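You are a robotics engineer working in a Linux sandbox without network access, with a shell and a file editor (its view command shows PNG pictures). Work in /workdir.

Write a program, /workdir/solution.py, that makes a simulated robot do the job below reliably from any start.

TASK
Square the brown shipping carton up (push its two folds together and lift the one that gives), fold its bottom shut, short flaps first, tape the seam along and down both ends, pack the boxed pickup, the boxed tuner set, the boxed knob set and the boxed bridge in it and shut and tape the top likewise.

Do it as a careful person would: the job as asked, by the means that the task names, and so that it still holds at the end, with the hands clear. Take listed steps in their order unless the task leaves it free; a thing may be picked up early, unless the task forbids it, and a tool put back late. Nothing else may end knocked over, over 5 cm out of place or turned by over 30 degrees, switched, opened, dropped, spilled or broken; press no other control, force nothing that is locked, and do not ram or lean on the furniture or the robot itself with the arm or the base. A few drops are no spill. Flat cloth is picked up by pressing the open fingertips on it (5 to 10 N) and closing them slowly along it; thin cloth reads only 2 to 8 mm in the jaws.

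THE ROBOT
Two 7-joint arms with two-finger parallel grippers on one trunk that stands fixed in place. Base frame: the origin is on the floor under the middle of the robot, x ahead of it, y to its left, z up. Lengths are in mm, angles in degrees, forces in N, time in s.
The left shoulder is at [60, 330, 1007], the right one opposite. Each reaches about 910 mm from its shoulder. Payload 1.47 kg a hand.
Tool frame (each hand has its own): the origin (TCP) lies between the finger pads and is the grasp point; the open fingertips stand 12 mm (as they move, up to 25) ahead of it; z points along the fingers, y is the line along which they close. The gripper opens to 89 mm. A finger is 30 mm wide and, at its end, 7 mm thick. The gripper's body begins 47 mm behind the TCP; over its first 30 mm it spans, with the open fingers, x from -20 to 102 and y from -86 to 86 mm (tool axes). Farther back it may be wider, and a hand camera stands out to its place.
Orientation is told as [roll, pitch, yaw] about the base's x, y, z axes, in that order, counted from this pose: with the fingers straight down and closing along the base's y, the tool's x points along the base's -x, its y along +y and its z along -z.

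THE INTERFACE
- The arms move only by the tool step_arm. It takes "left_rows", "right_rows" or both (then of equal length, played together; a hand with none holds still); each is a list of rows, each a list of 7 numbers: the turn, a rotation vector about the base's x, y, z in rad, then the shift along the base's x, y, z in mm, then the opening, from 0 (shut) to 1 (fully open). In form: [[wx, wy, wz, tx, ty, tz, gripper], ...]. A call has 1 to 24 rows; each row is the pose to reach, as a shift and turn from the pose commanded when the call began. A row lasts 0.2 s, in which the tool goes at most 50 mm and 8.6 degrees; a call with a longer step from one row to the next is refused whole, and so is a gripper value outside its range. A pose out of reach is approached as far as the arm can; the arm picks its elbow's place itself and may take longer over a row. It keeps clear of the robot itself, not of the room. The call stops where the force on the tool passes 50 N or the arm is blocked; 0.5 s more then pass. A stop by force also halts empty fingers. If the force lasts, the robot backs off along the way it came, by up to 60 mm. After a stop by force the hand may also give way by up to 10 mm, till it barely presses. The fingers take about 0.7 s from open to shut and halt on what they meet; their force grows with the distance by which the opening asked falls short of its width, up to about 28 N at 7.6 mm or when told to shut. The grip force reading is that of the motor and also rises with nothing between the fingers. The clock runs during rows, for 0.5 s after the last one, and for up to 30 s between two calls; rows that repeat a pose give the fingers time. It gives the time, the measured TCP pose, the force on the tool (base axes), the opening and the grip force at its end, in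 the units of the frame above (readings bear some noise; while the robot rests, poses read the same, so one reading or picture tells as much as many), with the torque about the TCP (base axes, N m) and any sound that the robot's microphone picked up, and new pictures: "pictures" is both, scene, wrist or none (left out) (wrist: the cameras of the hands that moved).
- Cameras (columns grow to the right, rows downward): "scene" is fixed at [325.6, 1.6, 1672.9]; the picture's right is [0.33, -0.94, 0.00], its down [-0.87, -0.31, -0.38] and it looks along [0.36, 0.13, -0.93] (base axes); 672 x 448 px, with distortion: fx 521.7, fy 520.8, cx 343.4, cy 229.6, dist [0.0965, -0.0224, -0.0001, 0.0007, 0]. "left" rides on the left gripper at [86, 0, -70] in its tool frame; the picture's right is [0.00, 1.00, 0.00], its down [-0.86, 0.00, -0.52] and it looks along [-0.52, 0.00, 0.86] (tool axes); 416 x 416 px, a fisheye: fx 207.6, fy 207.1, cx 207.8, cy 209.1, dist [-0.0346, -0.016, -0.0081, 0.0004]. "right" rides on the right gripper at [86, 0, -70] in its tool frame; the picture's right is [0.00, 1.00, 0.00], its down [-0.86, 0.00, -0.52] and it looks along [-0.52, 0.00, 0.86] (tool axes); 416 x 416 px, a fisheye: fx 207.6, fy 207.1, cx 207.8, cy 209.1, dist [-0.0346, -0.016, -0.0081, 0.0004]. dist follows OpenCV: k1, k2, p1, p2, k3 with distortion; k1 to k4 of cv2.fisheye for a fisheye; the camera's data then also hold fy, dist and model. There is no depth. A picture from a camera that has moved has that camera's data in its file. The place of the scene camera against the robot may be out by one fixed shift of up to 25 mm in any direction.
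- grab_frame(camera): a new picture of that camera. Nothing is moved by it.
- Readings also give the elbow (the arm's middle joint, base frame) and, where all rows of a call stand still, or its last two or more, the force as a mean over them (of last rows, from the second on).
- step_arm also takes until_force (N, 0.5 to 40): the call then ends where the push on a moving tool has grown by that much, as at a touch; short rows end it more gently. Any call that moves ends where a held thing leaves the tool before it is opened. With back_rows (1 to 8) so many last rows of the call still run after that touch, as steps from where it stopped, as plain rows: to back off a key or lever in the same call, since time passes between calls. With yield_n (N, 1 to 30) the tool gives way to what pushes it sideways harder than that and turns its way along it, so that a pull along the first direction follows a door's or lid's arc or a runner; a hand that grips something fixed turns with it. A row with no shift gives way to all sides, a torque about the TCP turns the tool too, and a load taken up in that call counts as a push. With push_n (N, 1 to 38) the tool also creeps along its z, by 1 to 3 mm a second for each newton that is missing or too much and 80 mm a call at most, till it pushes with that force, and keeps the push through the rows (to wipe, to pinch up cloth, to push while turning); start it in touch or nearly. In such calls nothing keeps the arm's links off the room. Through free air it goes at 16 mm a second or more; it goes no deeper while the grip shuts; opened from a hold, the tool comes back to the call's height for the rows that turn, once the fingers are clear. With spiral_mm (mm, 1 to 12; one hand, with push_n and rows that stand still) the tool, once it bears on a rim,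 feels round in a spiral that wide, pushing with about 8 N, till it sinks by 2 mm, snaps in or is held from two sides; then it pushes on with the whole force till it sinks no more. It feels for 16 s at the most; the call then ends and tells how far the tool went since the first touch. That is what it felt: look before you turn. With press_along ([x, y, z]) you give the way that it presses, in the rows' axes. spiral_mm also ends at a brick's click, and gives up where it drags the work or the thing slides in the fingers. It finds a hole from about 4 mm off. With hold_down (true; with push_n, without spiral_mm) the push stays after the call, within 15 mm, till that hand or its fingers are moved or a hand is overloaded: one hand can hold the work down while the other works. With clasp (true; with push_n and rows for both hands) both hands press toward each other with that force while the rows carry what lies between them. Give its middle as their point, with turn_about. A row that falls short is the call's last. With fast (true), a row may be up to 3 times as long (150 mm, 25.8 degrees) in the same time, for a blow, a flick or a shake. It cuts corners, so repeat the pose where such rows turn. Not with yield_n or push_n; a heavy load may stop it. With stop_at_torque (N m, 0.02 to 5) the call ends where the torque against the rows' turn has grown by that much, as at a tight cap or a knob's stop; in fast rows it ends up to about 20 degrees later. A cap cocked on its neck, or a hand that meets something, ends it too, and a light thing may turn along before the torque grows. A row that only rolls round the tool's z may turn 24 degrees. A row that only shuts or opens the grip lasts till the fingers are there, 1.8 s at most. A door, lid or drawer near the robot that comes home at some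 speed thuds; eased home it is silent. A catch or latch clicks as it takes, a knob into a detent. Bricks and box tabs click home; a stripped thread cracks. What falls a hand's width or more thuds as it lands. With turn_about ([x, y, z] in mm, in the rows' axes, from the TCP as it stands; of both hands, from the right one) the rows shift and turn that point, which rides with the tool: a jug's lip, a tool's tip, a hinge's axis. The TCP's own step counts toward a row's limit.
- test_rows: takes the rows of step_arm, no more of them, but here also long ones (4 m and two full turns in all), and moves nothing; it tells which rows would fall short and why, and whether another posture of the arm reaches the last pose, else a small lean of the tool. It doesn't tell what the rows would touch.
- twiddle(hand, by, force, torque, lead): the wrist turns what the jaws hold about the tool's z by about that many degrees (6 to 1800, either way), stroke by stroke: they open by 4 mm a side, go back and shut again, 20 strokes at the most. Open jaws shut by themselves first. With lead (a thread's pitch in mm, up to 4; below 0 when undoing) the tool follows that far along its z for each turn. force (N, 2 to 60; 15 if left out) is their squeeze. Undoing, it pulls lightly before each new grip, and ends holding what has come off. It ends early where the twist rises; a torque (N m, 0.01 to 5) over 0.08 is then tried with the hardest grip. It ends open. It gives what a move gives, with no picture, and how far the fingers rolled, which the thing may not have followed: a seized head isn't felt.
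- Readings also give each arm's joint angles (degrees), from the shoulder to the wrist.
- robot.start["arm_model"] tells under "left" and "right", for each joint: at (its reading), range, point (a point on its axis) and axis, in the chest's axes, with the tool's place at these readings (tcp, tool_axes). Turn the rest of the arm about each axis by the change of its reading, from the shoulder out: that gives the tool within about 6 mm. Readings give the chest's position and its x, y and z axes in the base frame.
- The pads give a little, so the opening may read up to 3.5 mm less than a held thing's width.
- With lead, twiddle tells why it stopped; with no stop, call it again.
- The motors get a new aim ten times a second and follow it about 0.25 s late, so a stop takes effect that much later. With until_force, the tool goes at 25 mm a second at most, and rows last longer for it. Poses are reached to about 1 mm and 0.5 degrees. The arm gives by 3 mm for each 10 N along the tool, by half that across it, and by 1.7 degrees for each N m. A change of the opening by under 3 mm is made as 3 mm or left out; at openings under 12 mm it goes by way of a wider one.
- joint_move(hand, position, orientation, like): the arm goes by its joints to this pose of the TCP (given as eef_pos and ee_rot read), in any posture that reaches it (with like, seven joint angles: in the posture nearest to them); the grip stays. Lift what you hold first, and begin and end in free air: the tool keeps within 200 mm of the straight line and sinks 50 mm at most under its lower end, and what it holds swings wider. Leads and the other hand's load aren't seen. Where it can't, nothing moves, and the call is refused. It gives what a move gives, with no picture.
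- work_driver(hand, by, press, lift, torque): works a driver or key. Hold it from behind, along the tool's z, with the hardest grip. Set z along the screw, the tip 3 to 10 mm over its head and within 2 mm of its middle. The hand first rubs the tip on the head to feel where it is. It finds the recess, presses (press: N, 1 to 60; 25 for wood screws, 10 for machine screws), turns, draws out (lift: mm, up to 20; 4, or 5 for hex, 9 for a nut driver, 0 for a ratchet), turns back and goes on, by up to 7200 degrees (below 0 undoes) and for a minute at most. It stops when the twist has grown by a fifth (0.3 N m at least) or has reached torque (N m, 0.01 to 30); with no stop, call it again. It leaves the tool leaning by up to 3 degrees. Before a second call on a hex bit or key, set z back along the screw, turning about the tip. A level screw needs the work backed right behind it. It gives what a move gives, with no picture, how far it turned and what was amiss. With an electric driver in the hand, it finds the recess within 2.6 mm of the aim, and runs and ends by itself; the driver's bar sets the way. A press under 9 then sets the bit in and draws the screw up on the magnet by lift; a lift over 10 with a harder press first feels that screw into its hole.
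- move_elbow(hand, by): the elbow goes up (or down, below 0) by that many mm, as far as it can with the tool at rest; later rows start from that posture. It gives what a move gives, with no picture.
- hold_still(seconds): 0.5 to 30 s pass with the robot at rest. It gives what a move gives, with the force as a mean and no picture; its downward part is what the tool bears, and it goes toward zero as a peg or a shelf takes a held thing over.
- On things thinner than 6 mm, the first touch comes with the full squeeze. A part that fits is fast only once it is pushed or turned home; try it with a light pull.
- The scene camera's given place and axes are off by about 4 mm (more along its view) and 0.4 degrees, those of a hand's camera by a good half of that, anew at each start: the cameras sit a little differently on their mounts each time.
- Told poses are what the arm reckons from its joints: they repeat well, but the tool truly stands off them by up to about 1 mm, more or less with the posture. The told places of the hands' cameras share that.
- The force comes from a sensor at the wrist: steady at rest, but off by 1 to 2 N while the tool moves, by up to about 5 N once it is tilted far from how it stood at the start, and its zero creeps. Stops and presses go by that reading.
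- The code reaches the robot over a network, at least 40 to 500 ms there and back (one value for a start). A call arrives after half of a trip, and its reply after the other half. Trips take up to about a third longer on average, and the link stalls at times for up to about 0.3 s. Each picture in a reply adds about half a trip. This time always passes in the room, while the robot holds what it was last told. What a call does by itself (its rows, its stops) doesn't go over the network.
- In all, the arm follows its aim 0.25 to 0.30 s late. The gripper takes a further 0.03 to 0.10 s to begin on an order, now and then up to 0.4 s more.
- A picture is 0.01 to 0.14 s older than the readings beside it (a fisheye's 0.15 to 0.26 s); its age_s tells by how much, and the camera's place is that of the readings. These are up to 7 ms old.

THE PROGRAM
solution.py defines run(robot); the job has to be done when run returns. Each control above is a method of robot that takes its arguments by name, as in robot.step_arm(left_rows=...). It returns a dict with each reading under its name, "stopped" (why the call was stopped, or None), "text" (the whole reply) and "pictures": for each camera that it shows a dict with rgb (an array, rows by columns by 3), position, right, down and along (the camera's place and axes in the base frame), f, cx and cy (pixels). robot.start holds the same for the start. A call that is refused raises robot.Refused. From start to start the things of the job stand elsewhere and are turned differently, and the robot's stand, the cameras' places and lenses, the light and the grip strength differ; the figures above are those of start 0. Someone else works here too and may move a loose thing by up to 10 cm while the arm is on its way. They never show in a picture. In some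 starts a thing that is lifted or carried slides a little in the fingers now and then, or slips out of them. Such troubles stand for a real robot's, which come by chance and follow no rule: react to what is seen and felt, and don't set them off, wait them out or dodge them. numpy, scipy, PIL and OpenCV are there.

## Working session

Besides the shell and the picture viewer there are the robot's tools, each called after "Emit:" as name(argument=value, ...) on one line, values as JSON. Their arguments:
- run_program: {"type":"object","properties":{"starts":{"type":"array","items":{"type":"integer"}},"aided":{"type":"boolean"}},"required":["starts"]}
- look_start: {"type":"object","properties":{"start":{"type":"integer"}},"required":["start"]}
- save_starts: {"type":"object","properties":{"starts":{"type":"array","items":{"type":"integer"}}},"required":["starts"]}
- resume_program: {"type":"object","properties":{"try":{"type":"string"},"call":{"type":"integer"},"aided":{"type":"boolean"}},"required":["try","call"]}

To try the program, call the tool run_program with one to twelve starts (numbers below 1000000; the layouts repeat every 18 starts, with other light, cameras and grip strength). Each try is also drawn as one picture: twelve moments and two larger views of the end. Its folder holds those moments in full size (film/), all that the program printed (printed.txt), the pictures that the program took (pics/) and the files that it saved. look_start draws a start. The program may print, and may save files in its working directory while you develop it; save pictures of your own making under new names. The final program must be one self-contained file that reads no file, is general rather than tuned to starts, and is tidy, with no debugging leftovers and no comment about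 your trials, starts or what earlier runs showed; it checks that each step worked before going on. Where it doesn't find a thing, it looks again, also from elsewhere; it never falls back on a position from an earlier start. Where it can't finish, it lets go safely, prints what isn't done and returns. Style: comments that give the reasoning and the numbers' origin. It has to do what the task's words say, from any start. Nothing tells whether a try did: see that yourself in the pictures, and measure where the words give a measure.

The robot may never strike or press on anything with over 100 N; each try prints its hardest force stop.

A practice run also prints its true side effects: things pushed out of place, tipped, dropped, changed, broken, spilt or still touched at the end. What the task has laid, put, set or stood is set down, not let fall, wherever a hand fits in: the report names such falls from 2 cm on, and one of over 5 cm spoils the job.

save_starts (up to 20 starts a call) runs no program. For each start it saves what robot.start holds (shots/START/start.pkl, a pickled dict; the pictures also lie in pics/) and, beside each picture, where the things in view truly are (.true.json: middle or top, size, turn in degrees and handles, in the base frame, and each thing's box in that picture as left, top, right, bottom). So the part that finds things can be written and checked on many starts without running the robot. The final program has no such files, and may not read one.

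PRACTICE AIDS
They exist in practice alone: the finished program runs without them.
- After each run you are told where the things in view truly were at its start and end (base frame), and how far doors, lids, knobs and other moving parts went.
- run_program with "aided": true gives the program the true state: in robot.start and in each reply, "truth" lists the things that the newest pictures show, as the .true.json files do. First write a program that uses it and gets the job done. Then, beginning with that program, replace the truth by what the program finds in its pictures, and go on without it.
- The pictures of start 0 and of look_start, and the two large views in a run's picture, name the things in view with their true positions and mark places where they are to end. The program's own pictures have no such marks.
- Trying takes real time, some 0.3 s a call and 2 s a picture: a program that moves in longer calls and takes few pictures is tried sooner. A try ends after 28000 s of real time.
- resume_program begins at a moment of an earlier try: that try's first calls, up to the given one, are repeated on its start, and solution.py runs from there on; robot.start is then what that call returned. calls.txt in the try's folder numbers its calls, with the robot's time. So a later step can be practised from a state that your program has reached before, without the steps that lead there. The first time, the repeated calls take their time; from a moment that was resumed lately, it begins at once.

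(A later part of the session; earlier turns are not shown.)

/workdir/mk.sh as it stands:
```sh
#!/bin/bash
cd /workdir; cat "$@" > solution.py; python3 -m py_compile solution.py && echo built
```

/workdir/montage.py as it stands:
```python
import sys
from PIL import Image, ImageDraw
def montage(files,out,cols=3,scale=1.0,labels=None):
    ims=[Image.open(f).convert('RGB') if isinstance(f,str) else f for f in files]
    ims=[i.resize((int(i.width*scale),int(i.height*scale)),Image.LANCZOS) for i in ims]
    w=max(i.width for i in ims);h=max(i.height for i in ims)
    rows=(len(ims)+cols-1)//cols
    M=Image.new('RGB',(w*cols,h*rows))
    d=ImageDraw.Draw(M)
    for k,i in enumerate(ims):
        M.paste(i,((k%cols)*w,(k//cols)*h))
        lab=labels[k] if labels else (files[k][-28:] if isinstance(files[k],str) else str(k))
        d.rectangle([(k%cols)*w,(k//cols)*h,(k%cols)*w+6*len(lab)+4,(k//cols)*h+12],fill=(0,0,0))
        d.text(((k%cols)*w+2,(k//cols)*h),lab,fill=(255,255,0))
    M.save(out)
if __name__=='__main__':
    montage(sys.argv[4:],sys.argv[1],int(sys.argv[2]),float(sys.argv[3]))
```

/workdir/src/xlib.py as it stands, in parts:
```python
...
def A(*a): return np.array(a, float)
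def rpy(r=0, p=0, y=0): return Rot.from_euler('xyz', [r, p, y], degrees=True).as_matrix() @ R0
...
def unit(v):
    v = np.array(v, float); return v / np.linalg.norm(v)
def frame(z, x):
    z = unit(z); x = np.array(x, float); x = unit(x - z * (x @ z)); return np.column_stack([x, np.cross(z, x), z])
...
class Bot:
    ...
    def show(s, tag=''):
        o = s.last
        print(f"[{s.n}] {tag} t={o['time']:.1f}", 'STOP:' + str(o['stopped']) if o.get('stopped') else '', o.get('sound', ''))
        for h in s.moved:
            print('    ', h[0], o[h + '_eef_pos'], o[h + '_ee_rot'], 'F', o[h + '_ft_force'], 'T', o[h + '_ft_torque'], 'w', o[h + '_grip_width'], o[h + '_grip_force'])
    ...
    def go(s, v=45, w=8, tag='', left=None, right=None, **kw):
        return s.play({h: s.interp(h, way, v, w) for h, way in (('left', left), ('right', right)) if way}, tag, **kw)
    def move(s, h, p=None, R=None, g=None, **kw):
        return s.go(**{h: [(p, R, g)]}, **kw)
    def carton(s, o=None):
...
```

Emit:
resume_program(try="004_start0", call=9, aided=true)

```text
start 0: the program ran to its end; ended at 52 s after 16 calls; force stops 0; side effects: order gun is still touched; picture: runs/005_start0/film.png
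truly, at the start (base frame, mm): boxed pickup middle [758.0, 323.0, 758.0], turned 79.0 degrees; brown shipping carton inside top [570.0, 120.0, 818.0], turned -90.0 degrees; boxed tuner set middle [822.0, 186.0, 757.0], turned -99.0 degrees; boxed knob set middle [638.0, 279.0, 755.0], turned 81.0 degrees; boxed bridge middle [824.0, -74.0, 754.0], turned 12.0 degrees; brown shipping carton left bottom flap middle [530.0, 150.0, 748.0], turned to 0.0 degrees (shut 90.0, open 0.0); brown shipping carton left wall middle [615.0, 150.0, 748.0], turned to 2.0 degrees (shut 90.0, open 0.0); brown shipping carton front bottom flap middle [526.0, 120.0, 742.0], turned to 0.0 degrees (shut 90.0, open 0.0); brown shipping carton back bottom flap middle [526.0, -30.0, 751.0], turned to 0.0 degrees (shut 90.0, open 0.0); brown shipping carton left top flap middle [700.0, 150.0, 748.0], turned to 0.0 degrees (shut 90.0, open 0.0); brown shipping carton back wall middle [615.0, -30.0, 751.0], turned to 178.0 degrees (shut 90.0, open 0.0); wound copper coil middle [705.0, 500.0, 746.0], turned -90.0 degrees; brown shipping carton front top flap middle [704.0, 120.0, 742.0], turned to 0.0 degrees (shut 90.0, open 0.0); red tape gun middle [614.0, -232.0, 769.0], turned 0.0 degrees; flat ceramic magnet middle [755.0, 500.0, 743.0], turned -90.0 degrees
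truly, at the end (base frame, mm): boxed pickup middle [758.0, 323.0, 758.0], turned 79.0 degrees; brown shipping carton inside top [570.0, 120.0, 818.0], turned -90.0 degrees; boxed tuner set middle [822.0, 186.0, 757.0], turned -99.0 degrees; boxed knob set middle [638.0, 279.0, 755.0], turned 81.0 degrees; boxed bridge middle [824.0, -74.0, 754.0], turned 12.0 degrees; red tape gun middle [384.0, -125.0, 874.0], turned 0.0 degrees; brown shipping carton back bottom flap middle [526.0, -30.0, 751.0], turned to 0.0 degrees (shut 90.0, open 0.0); brown shipping carton back wall middle [615.0, -30.0, 751.0], turned to 178.0 degrees (shut 90.0, open 0.0); brown shipping carton back top flap middle [704.0, -30.0, 751.0], turned to 0.0 degrees (shut 90.0, open 0.0); brown shipping carton front bottom flap middle [526.0, 120.0, 742.0], turned to 0.0 degrees (shut 90.0, open 0.0); brown shipping carton left bottom flap middle [530.0, 150.0, 748.0], turned to 0.0 degrees (shut 90.0, open 0.0); brown shipping carton left wall middle [615.0, 150.0, 748.0], turned to 2.0 degrees (shut 90.0, open 0.0); brown shipping carton front top flap middle [704.0, 120.0, 742.0], turned to 0.0 degrees (shut 90.0, open 0.0); brown shipping carton left top flap middle [700.0, 150.0, 748.0], turned to 0.0 degrees (shut 90.0, open 0.0)
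truly, parts that move: brown shipping carton left bottom flap turns from 90 (shut) to 0 (open) degrees: 0 at the start, 0 to 0 on the way, 0 at the end; brown shipping carton left wall turns from 90 (shut) to 0 (open) degrees: 2 at the start, 2 to 2 on the way, 2 at the end; brown shipping carton front bottom flap turns from 90 (shut) to 0 (open) degrees: 0 at the start, 0 to 0 on the way, 0 at the end; brown shipping carton back bottom flap turns from 90 (shut) to 0 (open) degrees: 0 at the start, 0 to 0 on the way, 0 at the end; brown shipping carton left top flap turns from 90 (shut) to 0 (open) degrees: 0 at the start, 0 to 0 on the way, 0 at the end; brown shipping carton back wall turns from 90 (shut) to 0 (open) degrees: 178 at the start, 178 to 178 on the way, 178 at the end; brown shipping carton front top flap turns from 90 (shut) to 0 (open) degrees: 0 at the start, 0 to 0 on the way, 0 at the end; brown shipping carton back top flap turns from 90 (shut) to 0 (open) degrees: 0 at the start, 0 to 0 on the way, 0 at the end
[1]  t=24.2  
     r [319.4, -99.2, 899.3] [-0.3, 0.0, 0.0] F [0.1, 0.1, -3.9] T [-0.1, 0.38, 0.0] w 21.6 27.4
[2]  t=28.7  
     l [540.6, -43.8, 954.5] [0.3, -0.3, 90.1] F [0.2, 0.1, 0.0] T [-0.01, 0.01, 0.0] w 88.9 0.2
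      backB=0 backT=0 backW=178 frontB=0 frontT=0 in[570.0, 120.0, 818.0] leftB=0 leftT=0 leftW=2 {'name': 'red tape gun', 'centre': [383.0, -82.0, 901.0], 'size': [307.0, 125.0, 58.0], 'yaw': 0.0, 'tilt': 0, 'foot_top_z': [871.0, 931.0], 'handles': [[290.0, -99.0, 901.0]]}
[3]  t=31.1  
     l [579.2, -44.3, 936.2] [0.2, -0.1, 90.0] F [0.1, 0.0, 0.1] T [0.0, 0.01, -0.01] w 88.9 0.0
[4]  t=32.5  
     l [589.5, -44.9, 960.2] [0.1, -0.1, 90.0] F [-0.2, -0.1, -0.3] T [0.0, -0.02, -0.01] w 88.9 0.0
[5]  t=34.7  
     r [319.4, -106.5, 901.2] [44.7, 0.2, 0.1] F [0.5, 0.0, -3.4] T [-0.16, 0.42, -0.01] w 21.6 27.6
[7]  t=37.5  
     r [320.2, -124.8, 910.7] [84.8, 0.0, -0.2] F [0.3, 0.6, -3.3] T [-0.1, 0.36, -0.03] w 21.6 28.2
[9]  t=40.3  
     l [589.9, -44.6, 999.3] [0.1, 0.0, 90.0] F [0.1, -0.3, 0.0] T [0.04, 0.02, 0.0] w 88.9 0.0
[10]  t=43.7  
     r [319.8, -99.1, 900.2] [-0.3, 0.0, 0.0] F [0.1, 0.2, -4.3] T [-0.12, 0.38, 0.0] w 21.6 28.0
[12]  t=46.6  
     r [320.1, -109.1, 879.3] [-45.4, -0.1, 0.0] F [0.1, 0.9, -4.7] T [-0.22, 0.38, 0.07] w 21.6 27.7
[14]  t=49.5  
     r [320.2, -127.8, 891.6] [-85.3, -0.2, -0.1] F [0.2, 1.2, -4.6] T [-0.07, 0.34, 0.07] w 21.6 27.8
[16]  t=51.7  
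     l [560.0, -43.8, 964.0] [0.0, 0.0, 90.1] F [0.1, -0.1, 0.4] T [0.03, 0.0, 0.0] w 88.9 0.0
```

```bash
cd /workdir; ls runs/005_start0/pics; python3 montage.py tmp/m1.png 3 1.5 $(ls runs/005_start0/pics/0*left.png | tail -9)
```

```text
015_left.json
015_left.png
015_scene.json
015_scene.png
016_left.json
016_left.png
020_left.json
020_left.png
022_left.json
022_left.png
026_left.json
026_left.png
029_left.json
029_left.png
031_left.json
031_left.png
032_left.json
032_left.png
032_scene.json
032_scene.png
```

View /workdir/tmp/m1.png

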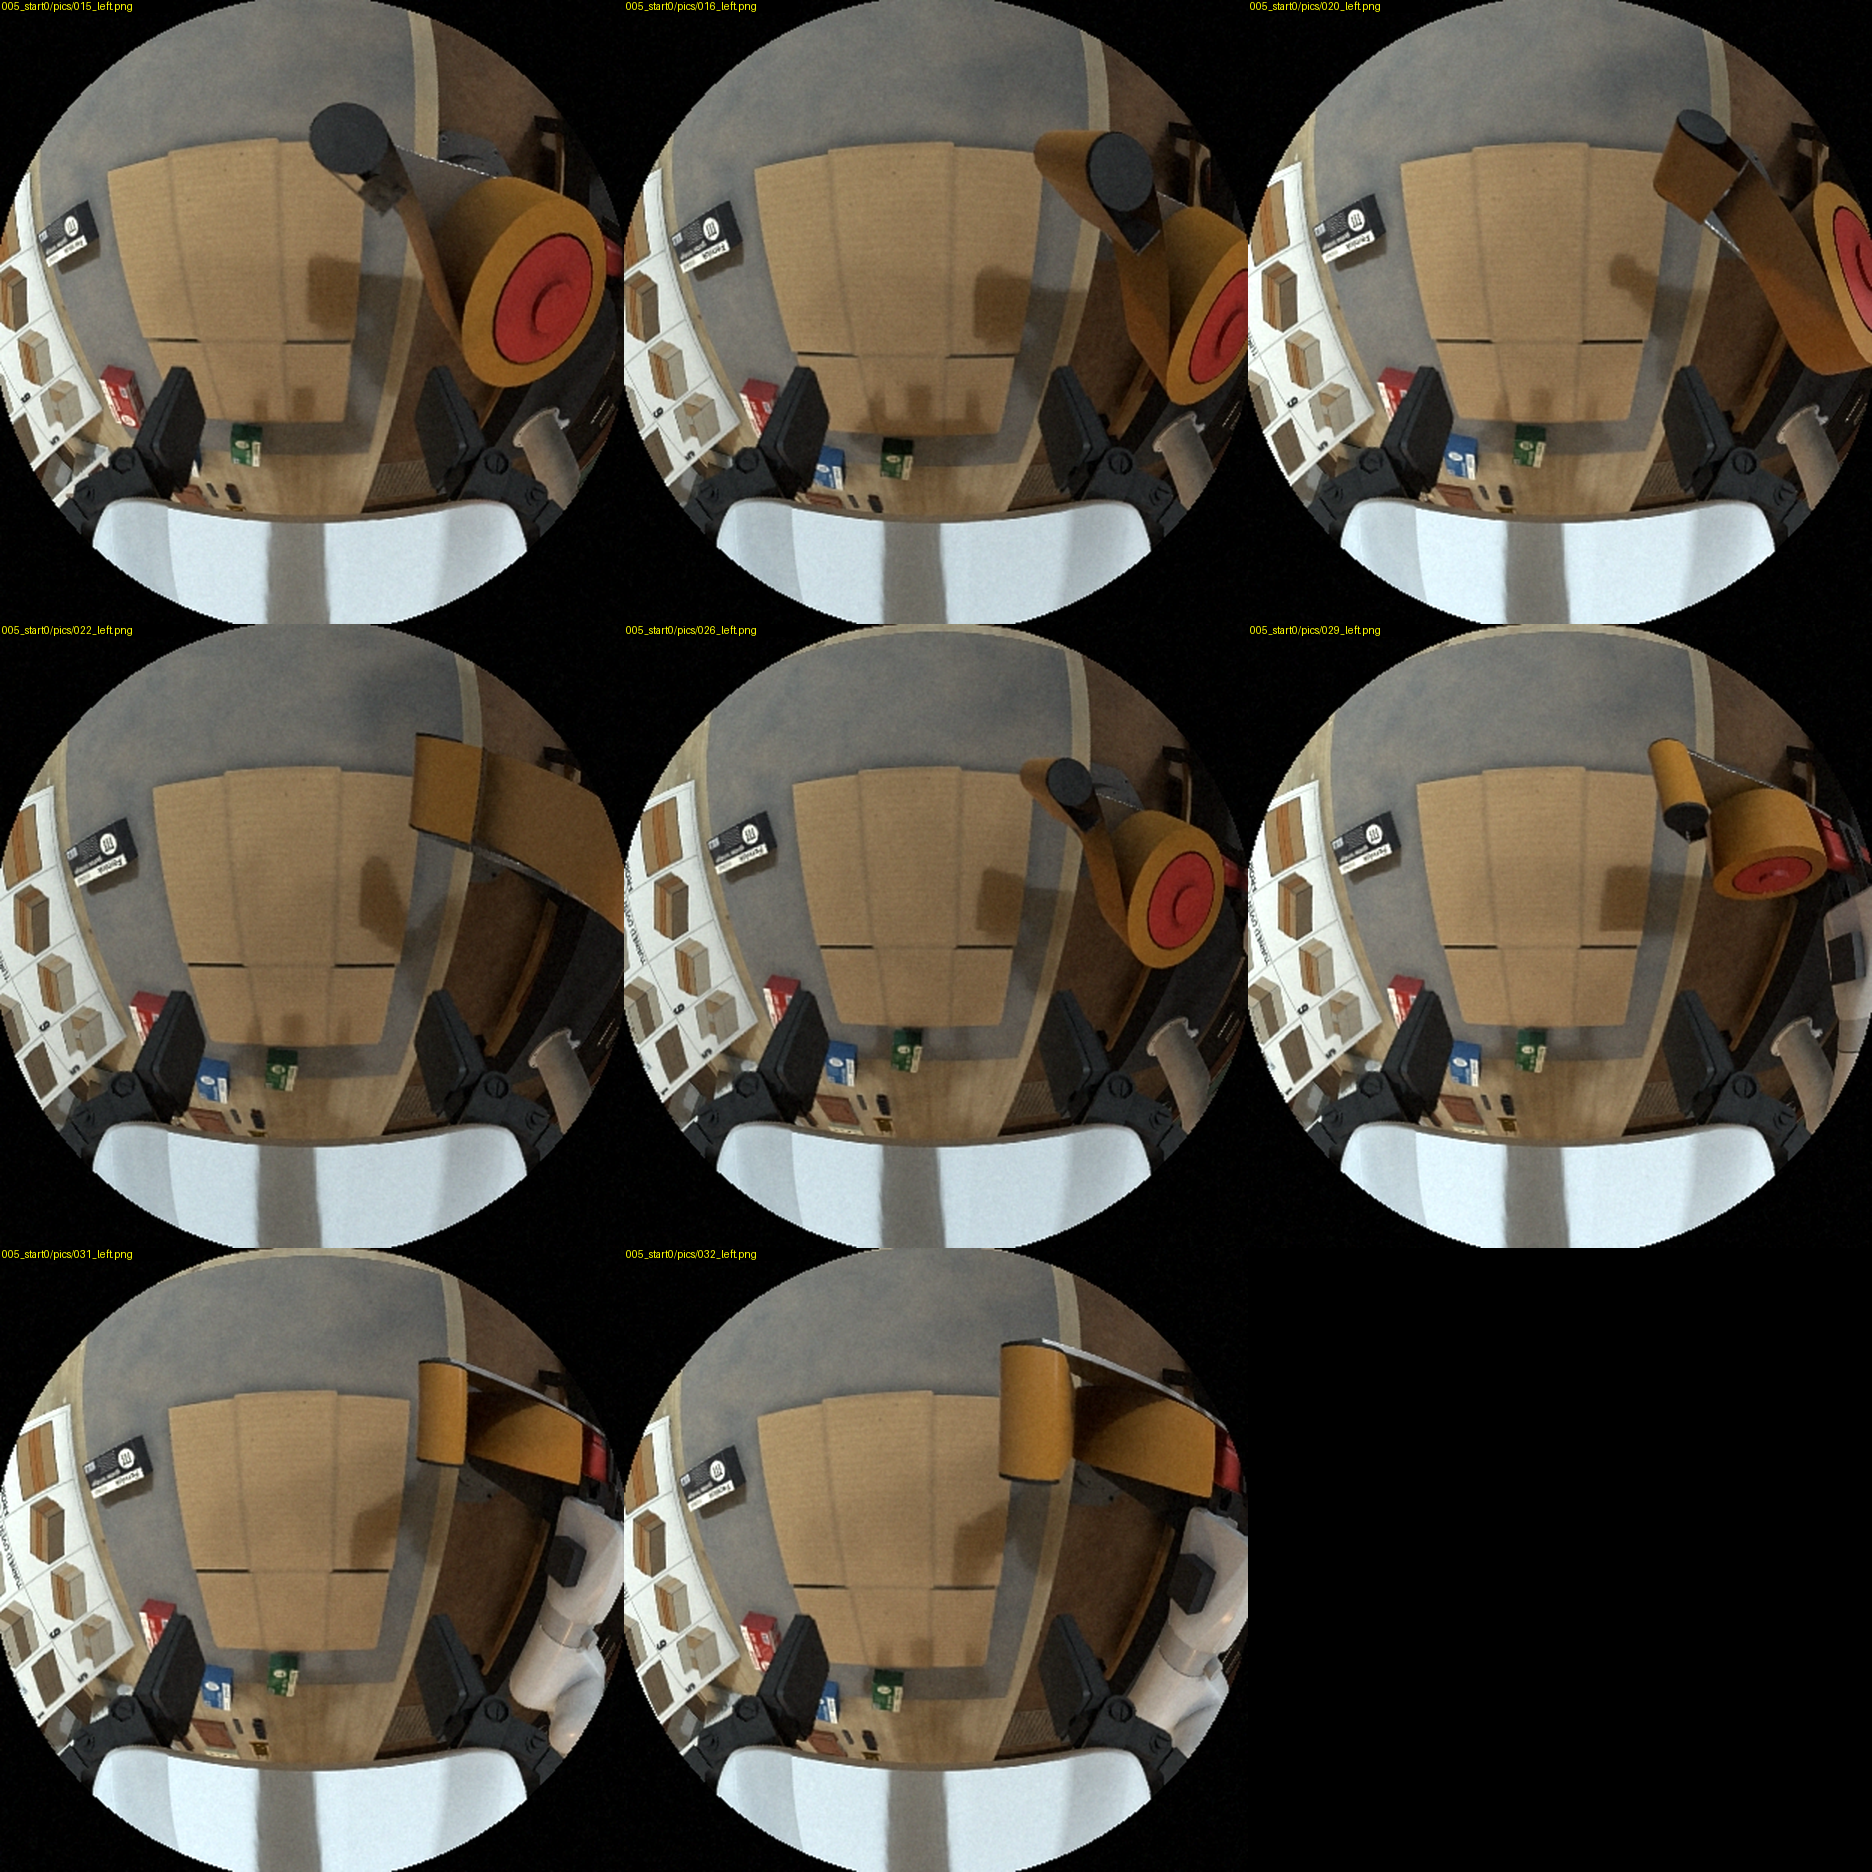

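```bash
cd /workdir; cat > cam.py <<'E'
import json, numpy as np, cv2
from PIL import Image, ImageDraw
def load(path):
    d=json.load(open(path.replace('.png','.json')));d['rgb']=np.array(Image.open(path).convert('RGB'))
    for k in ('position','right','down','along','dist'): d[k]=np.array(d[k],float)
    return d
def project(c,P):
    P=np.asarray(P,float);d=P-c['position'];x=d@c['right'];y=d@c['down'];z=d@c['along'];k=c['dist']
    if c['model']=='fisheye':
        r=np.hypot(x,y)+1e-9;t=np.arctan2(r,z);t2=t*t
        s=t*(1+t2*(k[0]+t2*(k[1]+t2*(k[2]+t2*k[3]))))/r;u,v=x*s,y*s
        u=np.where(t>1.4,1e4,u)
    else:
        a,b=x/z,y/z;r2=a*a+b*b;s=1+r2*(k[0]+r2*(k[1]+r2*k[4]))
        u=a*s+2*k[2]*a*b+k[3]*(r2+2*a*a);v=b*s+k[2]*(r2+2*b*b)+2*k[3]*a*b
        u=np.where((z<=0)|(r2>2),1e4,u)
    return np.stack([c['f']*u+c['cx'],c['fy']*v+c['cy']],-1)
def ray(c,uv):
    uv=np.asarray(uv,float).reshape(-1,1,2);K=np.array([[c['f'],0,c['cx']],[0,c['fy'],c['cy']],[0,0,1]])
    n=(cv2.fisheye.undistortPoints(uv,K,c['dist']) if c['model']=='fisheye' else cv2.undistortPoints(uv,K,c['dist'])).reshape(-1,2)
    d=n[:,:1]*c['right']+n[:,1:]*c['down']+c['along'];return d/np.linalg.norm(d,axis=1,keepdims=True)
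def onz(c,uv,z):
    d=ray(c,uv);return c['position']+d*((z-c['position'][2])/d[:,2:])
def rect(c,o,u,v,ur,vr,ppm=2,grid=20):
    """picture of plane o+a*u+b*v; a to the right, b up"""
    a=np.arange(ur[0],ur[1],1/ppm);b=np.arange(vr[1],vr[0],-1/ppm)
    P=np.array(o,float)+a[None,:,None]*np.array(u,float)+b[:,None,None]*np.array(v,float)
    m=project(c,P).astype(np.float32);im=Image.fromarray(cv2.remap(c['rgb'],m[...,0],m[...,1],cv2.INTER_CUBIC))
    if grid:
        d=ImageDraw.Draw(im,'RGBA')
        for g in range(int(np.ceil(ur[0]/grid))*grid,int(ur[1]),grid): d.line([((g-ur[0])*ppm,0),((g-ur[0])*ppm,im.height)],fill=(0,255,255,70));d.text(((g-ur[0])*ppm+1,14),str(g),fill=(255,255,0))
        for g in range(int(np.ceil(vr[0]/grid))*grid,int(vr[1]),grid): d.line([(0,(vr[1]-g)*ppm),(im.width,(vr[1]-g)*ppm)],fill=(0,255,255,70));d.text((1,(vr[1]-g)*ppm),str(g),fill=(255,255,0))
    return im
E
python3 - <<'E'
import sys;sys.path.insert(0,'/workdir')
from cam import *; from montage import montage
X,Y,Z=np.eye(3)
ims=[]
for f,z in (('015',928),('016',928)):
    c=load(f'/workdir/runs/005_start0/pics/{f}_left.png');c['rgb']=(255*(c['rgb']/255.)**0.6).astype(np.uint8)
    ims.append(rect(c,(319.4,-99.2,z),X,Y,(140,240),(-60,30),8,10))
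c=load('/workdir/runs/003_start0/pics/001_right.png')
ims.append(rect(c,(550,-249,796),X,Y,(-110,230),(-100,100),2.35,20))
c=load('/workdir/runs/003_start0/pics/006_right.png')
ims.append(rect(c,(550,-249,785),X,Y,(-110,230),(-100,100),2.35,20))
montage(ims,'/workdir/tmp/m1.png',2)
E
```

```text
(no output)
```

View /workdir/tmp/m1.png

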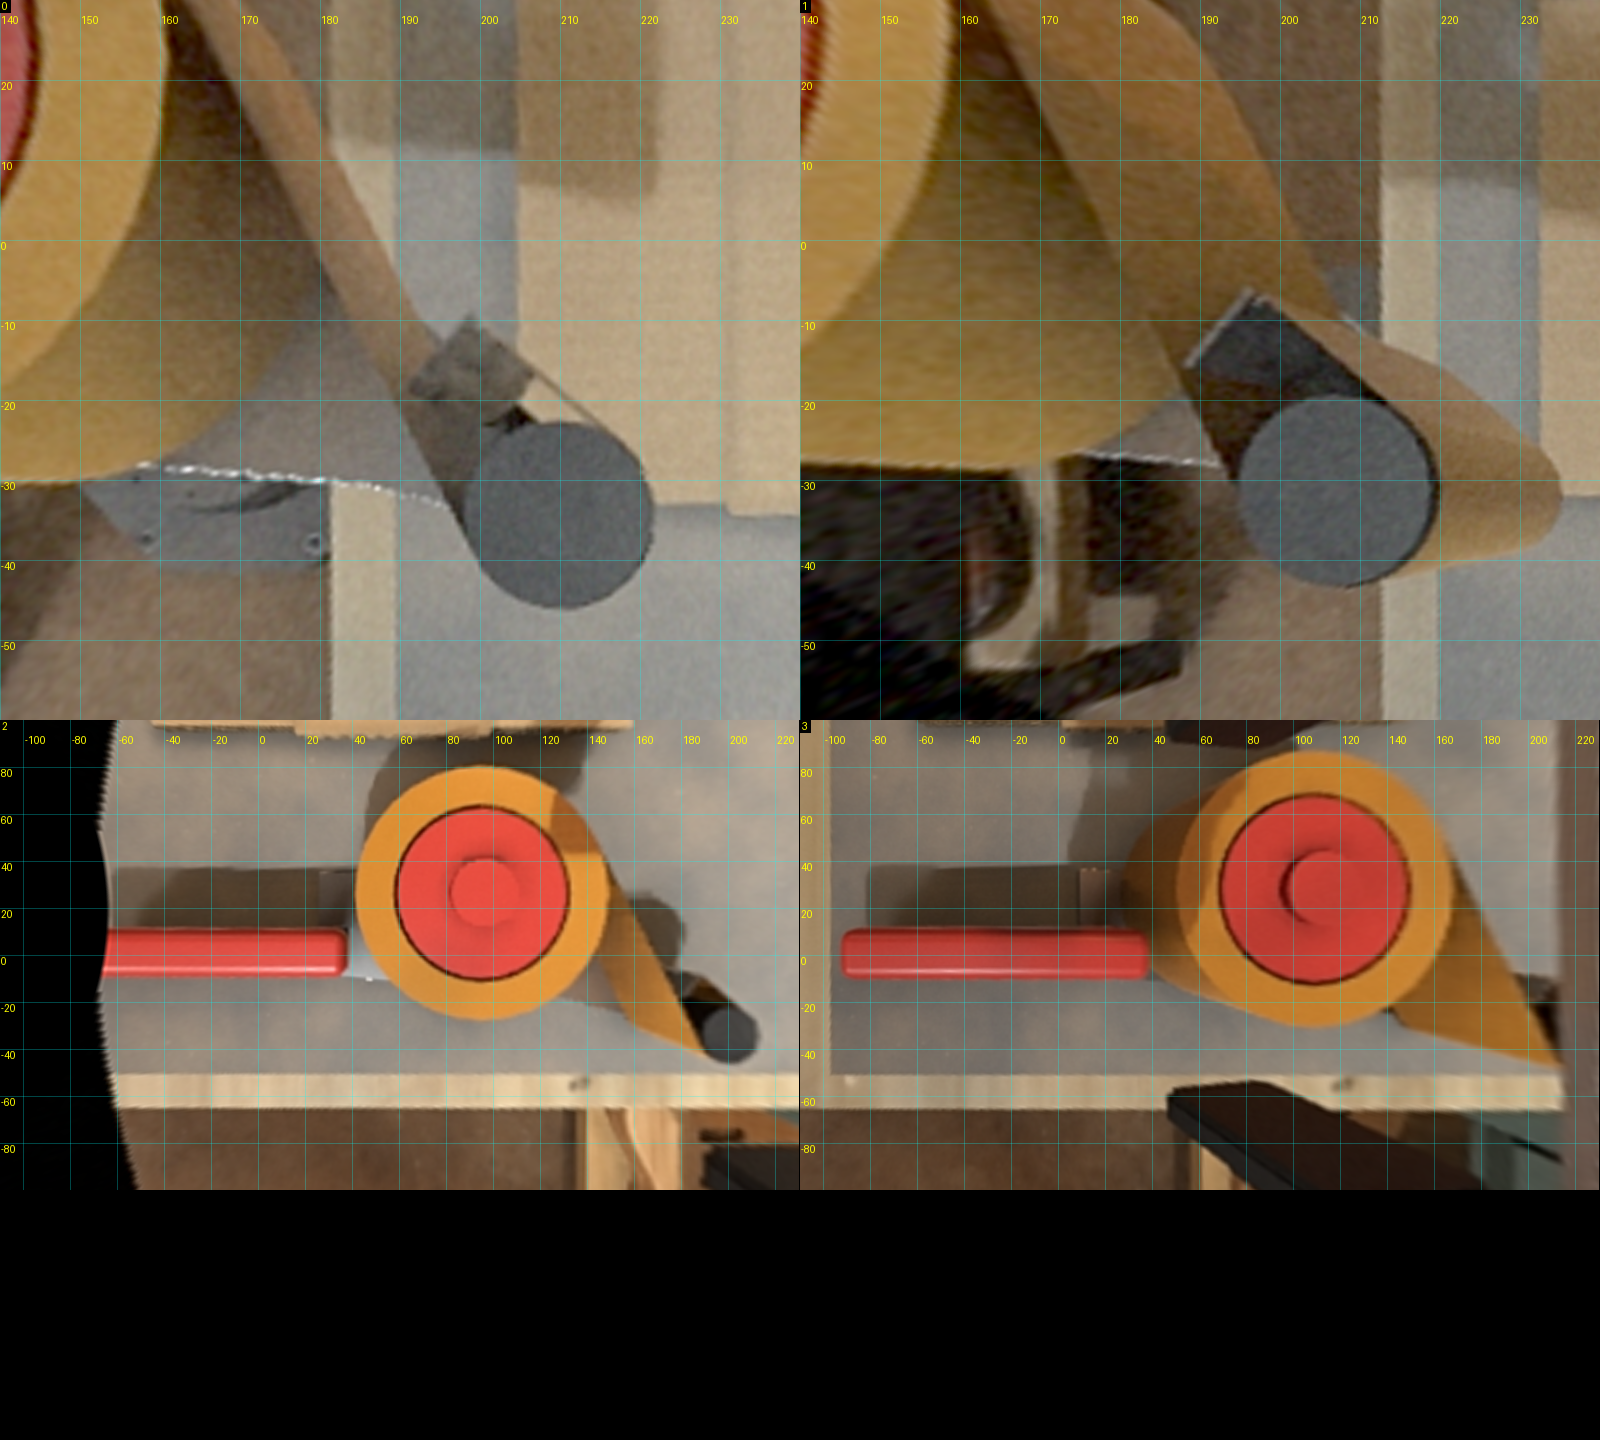

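```bash
cd /workdir; cat > src/e4.py <<'E'
def run(robot):
    b = Bot(robot)
    rf = A(461, -159, 740); u = unit(A(0.08, 0.997, 0)); v = np.cross(u, Z); lf = rf + 360 * u
    def tool(x, tilt):  # fingers down, camera towards x, leaning away by tilt
        x = unit(x); return frame(-Z * math.cos(math.radians(tilt)) - x * math.sin(math.radians(tilt)), x)
    RL, RR = tool(u, 0), tool(-u, 0)
    pl, pr = lf + 35 * u + A(0, 0, 150), rf - 30 * u + A(0, 0, 150)
    b.go(left=[(pl + A(0,40,80), rpy(0, 0, 130), 0.7), (pl, RL)], right=[(pr + A(0,-40,80), rpy(0, 0, -130), 0.7), (pr, RR)], pictures='both'); b.carton()
    print(b.last['left_joint angles'], b.last['right_joint angles'])
    b.go(left=[(pl - 115 * Z, RL)], right=[(pr - 115 * Z, RR)])
    b.move('left', pl - 150 * Z, until_force=3); print(b.last['text'][:200])
    b.move('right', pr - 150 * Z, until_force=3)
    b.go(left=[(b.cmd['left'][0] + 3 * Z, RL)], right=[(b.cmd['right'][0] + 3 * Z, RR)], pictures='wrist')
    b.move('left', b.cmd['left'][0] - 19 * u, until_force=2)
    b.move('right', b.cmd['right'][0] + 25 * u, until_force=6, v=3, pictures='both'); b.carton()
    b.moved = ['left', 'right']; b.show()
    p0 = b.cmd['right'][0]
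    for a0, a1 in [(0, 5), (5, 10), (10, 20), (20, 35), (35,50)]:
        way = [(p0 + 150 * (1 - math.cos(math.radians(a))) * u + 150 * math.sin(math.radians(a)) * Z, RR) for a in np.linspace(a0, a1, 6)[1:]]
        b.go(right=way, left=[(None, None)], pictures='scene'); b.carton()
E
./mk.sh src/xlib.py src/e4.py
```

```text
built
```

Emit:
run_program(starts=[13], aided=true)

```text
start 13: the program ran to its end; ended at 27 s after 13 calls; force stops 0; side effects: none; picture: runs/006_start13/film.png
truly, at the start (base frame, mm): boxed pickup middle [668.0, 209.0, 758.0], turned -90.0 degrees; brown shipping carton inside top [437.0, 99.0, 818.0], turned -95.0 degrees; boxed tuner set middle [670.0, 69.0, 757.0], turned -102.0 degrees; boxed knob set middle [658.0, -58.0, 755.0], turned 115.0 degrees; boxed bridge middle [736.0, -169.0, 754.0], turned 46.0 degrees; brown shipping carton left wall middle [484.0, 125.0, 748.0], turned to 2.0 degrees (shut 90.0, open 0.0); brown shipping carton left bottom flap middle [400.0, 133.0, 748.0], turned to 0.0 degrees (shut 90.0, open 0.0); brown shipping carton left top flap middle [569.0, 118.0, 748.0], turned to 0.0 degrees (shut 90.0, open 0.0); brown shipping carton back wall middle [469.0, -54.0, 751.0], turned to 178.0 degrees (shut 90.0, open 0.0); brown shipping carton front bottom flap middle [393.0, 103.0, 742.0], turned to 0.0 degrees (shut 90.0, open 0.0); brown shipping carton back bottom flap middle [381.0, -47.0, 751.0], turned to 0.0 degrees (shut 90.0, open 0.0); wound copper coil middle [605.0, 400.0, 746.0], turned -90.0 degrees; brown shipping carton front top flap middle [570.0, 88.0, 742.0], turned to 0.0 degrees (shut 90.0, open 0.0); brown shipping carton back top flap middle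 [558.0, -61.0, 751.0], turned to 0.0 degrees (shut 90.0, open 0.0); red tape gun middle [544.0, -301.0, 769.0], turned -1.0 degrees; flat ceramic magnet middle [655.0, 400.0, 743.0], turned -90.0 degrees
truly, at the end (base frame, mm): brown shipping carton middle [482.0, 99.0, 742.0], turned -95.0 degrees; boxed pickup middle [668.0, 209.0, 758.0], turned -90.0 degrees; brown shipping carton inside top [437.0, 103.0, 818.0], turned -95.0 degrees; boxed tuner set middle [670.0, 69.0, 757.0], turned -102.0 degrees; boxed knob set middle [658.0, -58.0, 755.0], turned 115.0 degrees; boxed bridge middle [736.0, -169.0, 754.0], turned 46.0 degrees; brown shipping carton left wall middle [484.0, 129.0, 748.0], turned to 2.0 degrees (shut 90.0, open 0.0); brown shipping carton left bottom flap middle [399.0, 136.0, 748.0], turned to 0.0 degrees (shut 90.0, open 0.0); brown shipping carton left top flap middle [569.0, 122.0, 748.0], turned to 0.0 degrees (shut 90.0, open 0.0); brown shipping carton back wall middle [470.0, -50.0, 751.0], turned to 178.0 degrees (shut 90.0, open 0.0); brown shipping carton front bottom flap middle [393.0, 106.0, 742.0], turned to 0.0 degrees (shut 90.0, open 0.0); brown shipping carton front top flap middle [570.0, 92.0, 742.0], turned to -0.0 degrees (shut 90.0, open 0.0); brown shipping carton right top flap middle [552.0, -87.0, 744.0], turned to -0.0 degrees (shut 90.0, open 0.0); brown shipping carton back bottom flap middle [381.0, -43.0, 751.0], turned to 0.0 degrees (shut 90.0, open 0.0); brown shipping carton back top flap middle [558.0, -58.0, 751.0], turned to 0.0 degrees (shut 90.0, open 0.0); wound copper coil middle [605.0, 400.0, 746.0], turned -90.0 degrees
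truly, parts that move: brown shipping carton left wall turns from 90 (shut) to 0 (open) degrees: 2 at the start, 2 to 2 on the way, 2 at the end; brown shipping carton left bottom flap turns from 90 (shut) to 0 (open) degrees: 0 at the start, 0 to 0 on the way, 0 at the end; brown shipping carton left top flap turns from 90 (shut) to 0 (open) degrees: 0 at the start, 0 to 0 on the way, 0 at the end; brown shipping carton back wall turns from 90 (shut) to 0 (open) degrees: 178 at the start, 178 to 178 on the way, 178 at the end; brown shipping carton front bottom flap turns from 90 (shut) to 0 (open) degrees: 0 at the start, 0 to 0 on the way, 0 at the end; brown shipping carton back bottom flap turns from 90 (shut) to 0 (open) degrees: 0 at the start, 0 to 0 on the way, 0 at the end; brown shipping carton front top flap turns from 90 (shut) to 0 (open) degrees: 0 at the start, 0 to 0 on the way, -0 at the end; brown shipping carton back top flap turns from 90 (shut) to 0 (open) degrees: 0 at the start, 0 to 0 on the way, 0 at the end
     r [460.3, -169.0, 763.9] [0.1, 0.0, 85.4] F [-0.4, -0.9, 0.0] T [0.0, -0.06, -0.02] w 61.9 0.1
      backB=0 backT=0 backW=178 frontB=0 in[437.0, 103.0, 819.0] leftB=0 leftT=0 leftW=2 rightB=-0 rightT=-0 rightW=2 root[482.0, 99.0, 742.0] yaw-95.0 tilt0
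[8]  t=18.1 STOP:stopped in row 9 (right hand): the force on the tool changed by as much as was asked; the commanded pose now lies on the row's line, as far along as the tool got 
     l [491.4, 219.0, 764.3] [0.0, 0.1, -94.7] F [0.0, 1.2, 0.1] T [0.02, 0.01, 0.01] w 61.9 0.1
     r [460.3, -169.0, 763.9] [0.1, 0.0, 85.4] F [-0.4, -0.9, 0.0] T [0.0, -0.06, -0.02] w 61.9 0.1
[9]  t=19.8  
     l [491.4, 218.6, 764.4] [0.0, 0.0, -94.7] F [0.0, 0.0, 0.1] T [0.01, -0.01, 0.01] w 61.9 0.0
     r [459.8, -168.3, 777.0] [0.1, -0.1, 85.5] F [-0.1, 0.2, 0.1] T [-0.03, -0.02, 0.0] w 61.9 0.1
      backB=0 backT=0 backW=178 frontB=0 in[437.0, 103.0, 818.0] leftB=0 leftT=0 leftW=2 rightB=-0 rightT=-0 rightW=2 root[482.0, 99.0, 742.0] yaw-95.0 tilt0
[10]  t=21.5  
     l [491.4, 218.6, 764.4] [0.0, 0.0, -94.7] F [-0.4, 0.0, 0.1] T [0.01, -0.06, 0.01] w 61.9 0.0
     r [459.6, -167.4, 790.1] [0.1, -0.1, 85.4] F [0.0, 0.2, 0.1] T [-0.04, 0.0, 0.0] w 61.9 0.1
      backB=0 backW=178 frontB=0 frontT=-0 in[437.0, 103.0, 818.0] leftB=0 leftT=0 leftW=2 rightB=-0 rightT=-0 rightW=2 root[482.0, 99.0, 742.0] yaw-95.0 tilt0
[11]  t=23.2  
     l [491.4, 218.6, 764.4] [0.0, 0.0, -94.7] F [-0.3, 0.0, 0.2] T [0.0, -0.04, 0.01] w 61.9 0.1
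     r [460.1, -160.1, 815.3] [0.1, -0.1, 85.5] F [-0.2, 0.1, -0.1] T [-0.01, -0.04, 0.01] w 61.9 0.0
      backB=0 backW=178 frontB=0 frontT=-0 in[437.0, 103.0, 818.0] leftB=0 leftT=0 leftW=2 rightB=-0 rightT=-0 rightW=2 root[482.0, 99.0, 742.0] yaw-95.0 tilt0
[12]  t=24.9  
     l [491.4, 218.6, 764.4] [0.0, 0.0, -94.7] F [-0.2, -0.1, 0.1] T [0.02, -0.02, 0.01] w 61.9 0.0
     r [461.5, -142.1, 849.9] [0.1, -0.1, 85.5] F [-0.4, -0.2, 0.2] T [0.02, -0.07, 0.01] w 61.9 0.1
      backB=0 backW=178 frontB=0 frontT=-0 in[437.0, 103.0, 818.0] leftB=0 leftT=0 leftW=2 rightB=-0 rightT=-0 rightW=2 root[482.0, 99.0, 742.0] yaw-95.0 tilt0
[13]  t=26.6  
     l [491.4, 218.6, 764.4] [0.0, 0.0, -94.7] F [-0.2, 0.0, 0.1] T [0.01, -0.03, 0.01] w 61.9 0.1
     r [463.8, -116.2, 878.8] [0.1, -0.1, 85.5] F [0.2, -0.4, 0.5] T [0.05, 0.03, 0.01] w 61.9 0.0
      backB=0 backW=178 frontB=0 frontT=-0 in[437.0, 103.0, 818.0] leftB=0 leftT=0 leftW=2 rightB=-0 rightT=-0 rightW=2 root[482.0, 99.0, 742.0] yaw-95.0 tilt0
```

```bash
cd /workdir; head -24 runs/006_start13/printed.txt | cut -c1-250; python3 montage.py tmp/m1.png 3 1 $(ls runs/006_start13/pics/*.png | sed -n 4,12p)
```

```text
[2]  t=8.5  
     l [492.6, 234.7, 890.1] [0.0, 0.0, -94.6] F [-0.2, -0.2, -0.2] T [0.03, -0.04, 0.0] w 61.9 0.0
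     r [458.5, -189.1, 889.2] [0.2, 0.0, 85.3] F [0.1, -0.3, 0.3] T [0.05, 0.02, 0.01] w 61.9 0.1
      backB=0 backT=0 backW=178 in[437.0, 99.0, 818.0] leftB=0 leftT=0 leftW=2 rightB=-0 rightT=-0 rightW=2 root[482.0, 95.0, 742.0] yaw-95.0 tilt0 {'name': 'red tape gun', 'centre': [544.0, -301.0, 769.0], 'size': [307.0, 125.0, 58.0], 'yaw': -1.0, 
[51.4, 0.8, -39.1, 129.7, 0.6, 49.7, 97.3] [25.5, -2.9, -6.0, 133.9, -0.3, 49.2, 114.3]
[3]  t=10.0  
     l [492.5, 235.2, 774.8] [0.0, 0.0, -94.7] F [-0.1, -0.3, 0.3] T [0.04, -0.02, 0.01] w 61.9 0.1
     r [458.5, -189.2, 774.4] [0.2, -0.1, 85.4] F [-0.4, -0.5, 0.1] T [0.06, -0.04, 0.0] w 61.9 0.0
[4]  t=11.6 STOP:stopped in row 1 (left hand): the force on the tool changed by as much as was asked; the commanded pose now lies on the row's line, as far along as the tool got 
     l [493.1, 235.2, 761.3] [0.0, 0.0, -94.7] F [-0.6, 0.5, 1.3] T [0.0, -0.07, 0.02] w 61.9 0.2
time: 11.6
left_eef_pos: [493.1, 235.2, 761.3]
left_ee_rot: [0.0, 0.0, -94.7]
left_ft_force: [-0.6, 0.5, 1.3]
left_ft_torque: [0.0, -0.07, 0.02]
left_grip_width: 61.9
left_grip_force: 0.2
left_joint a
[5]  t=13.1 STOP:stopped in row 1 (right hand): the force on the tool changed by as much as was asked; the commanded pose now lies on the row's line, as far along as the tool got 
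     r [458.4, -189.1, 760.9] [0.1, -0.1, 85.4] F [-0.2, -0.2, 0.7] T [-0.01, -0.06, 0.0] w 61.9 0.8
[6]  t=13.9  
     l [492.8, 234.9, 764.5] [0.0, 0.0, -94.7] F [0.1, 0.0, -0.1] T [0.01, 0.02, 0.0] w 61.9 0.1
     r [458.1, -189.2, 764.3] [0.1, -0.1, 85.5] F [-0.4, -0.3, -0.1] T [0.04, -0.07, 0.0] w 61.9 0.0
[7]  t=15.4  
```

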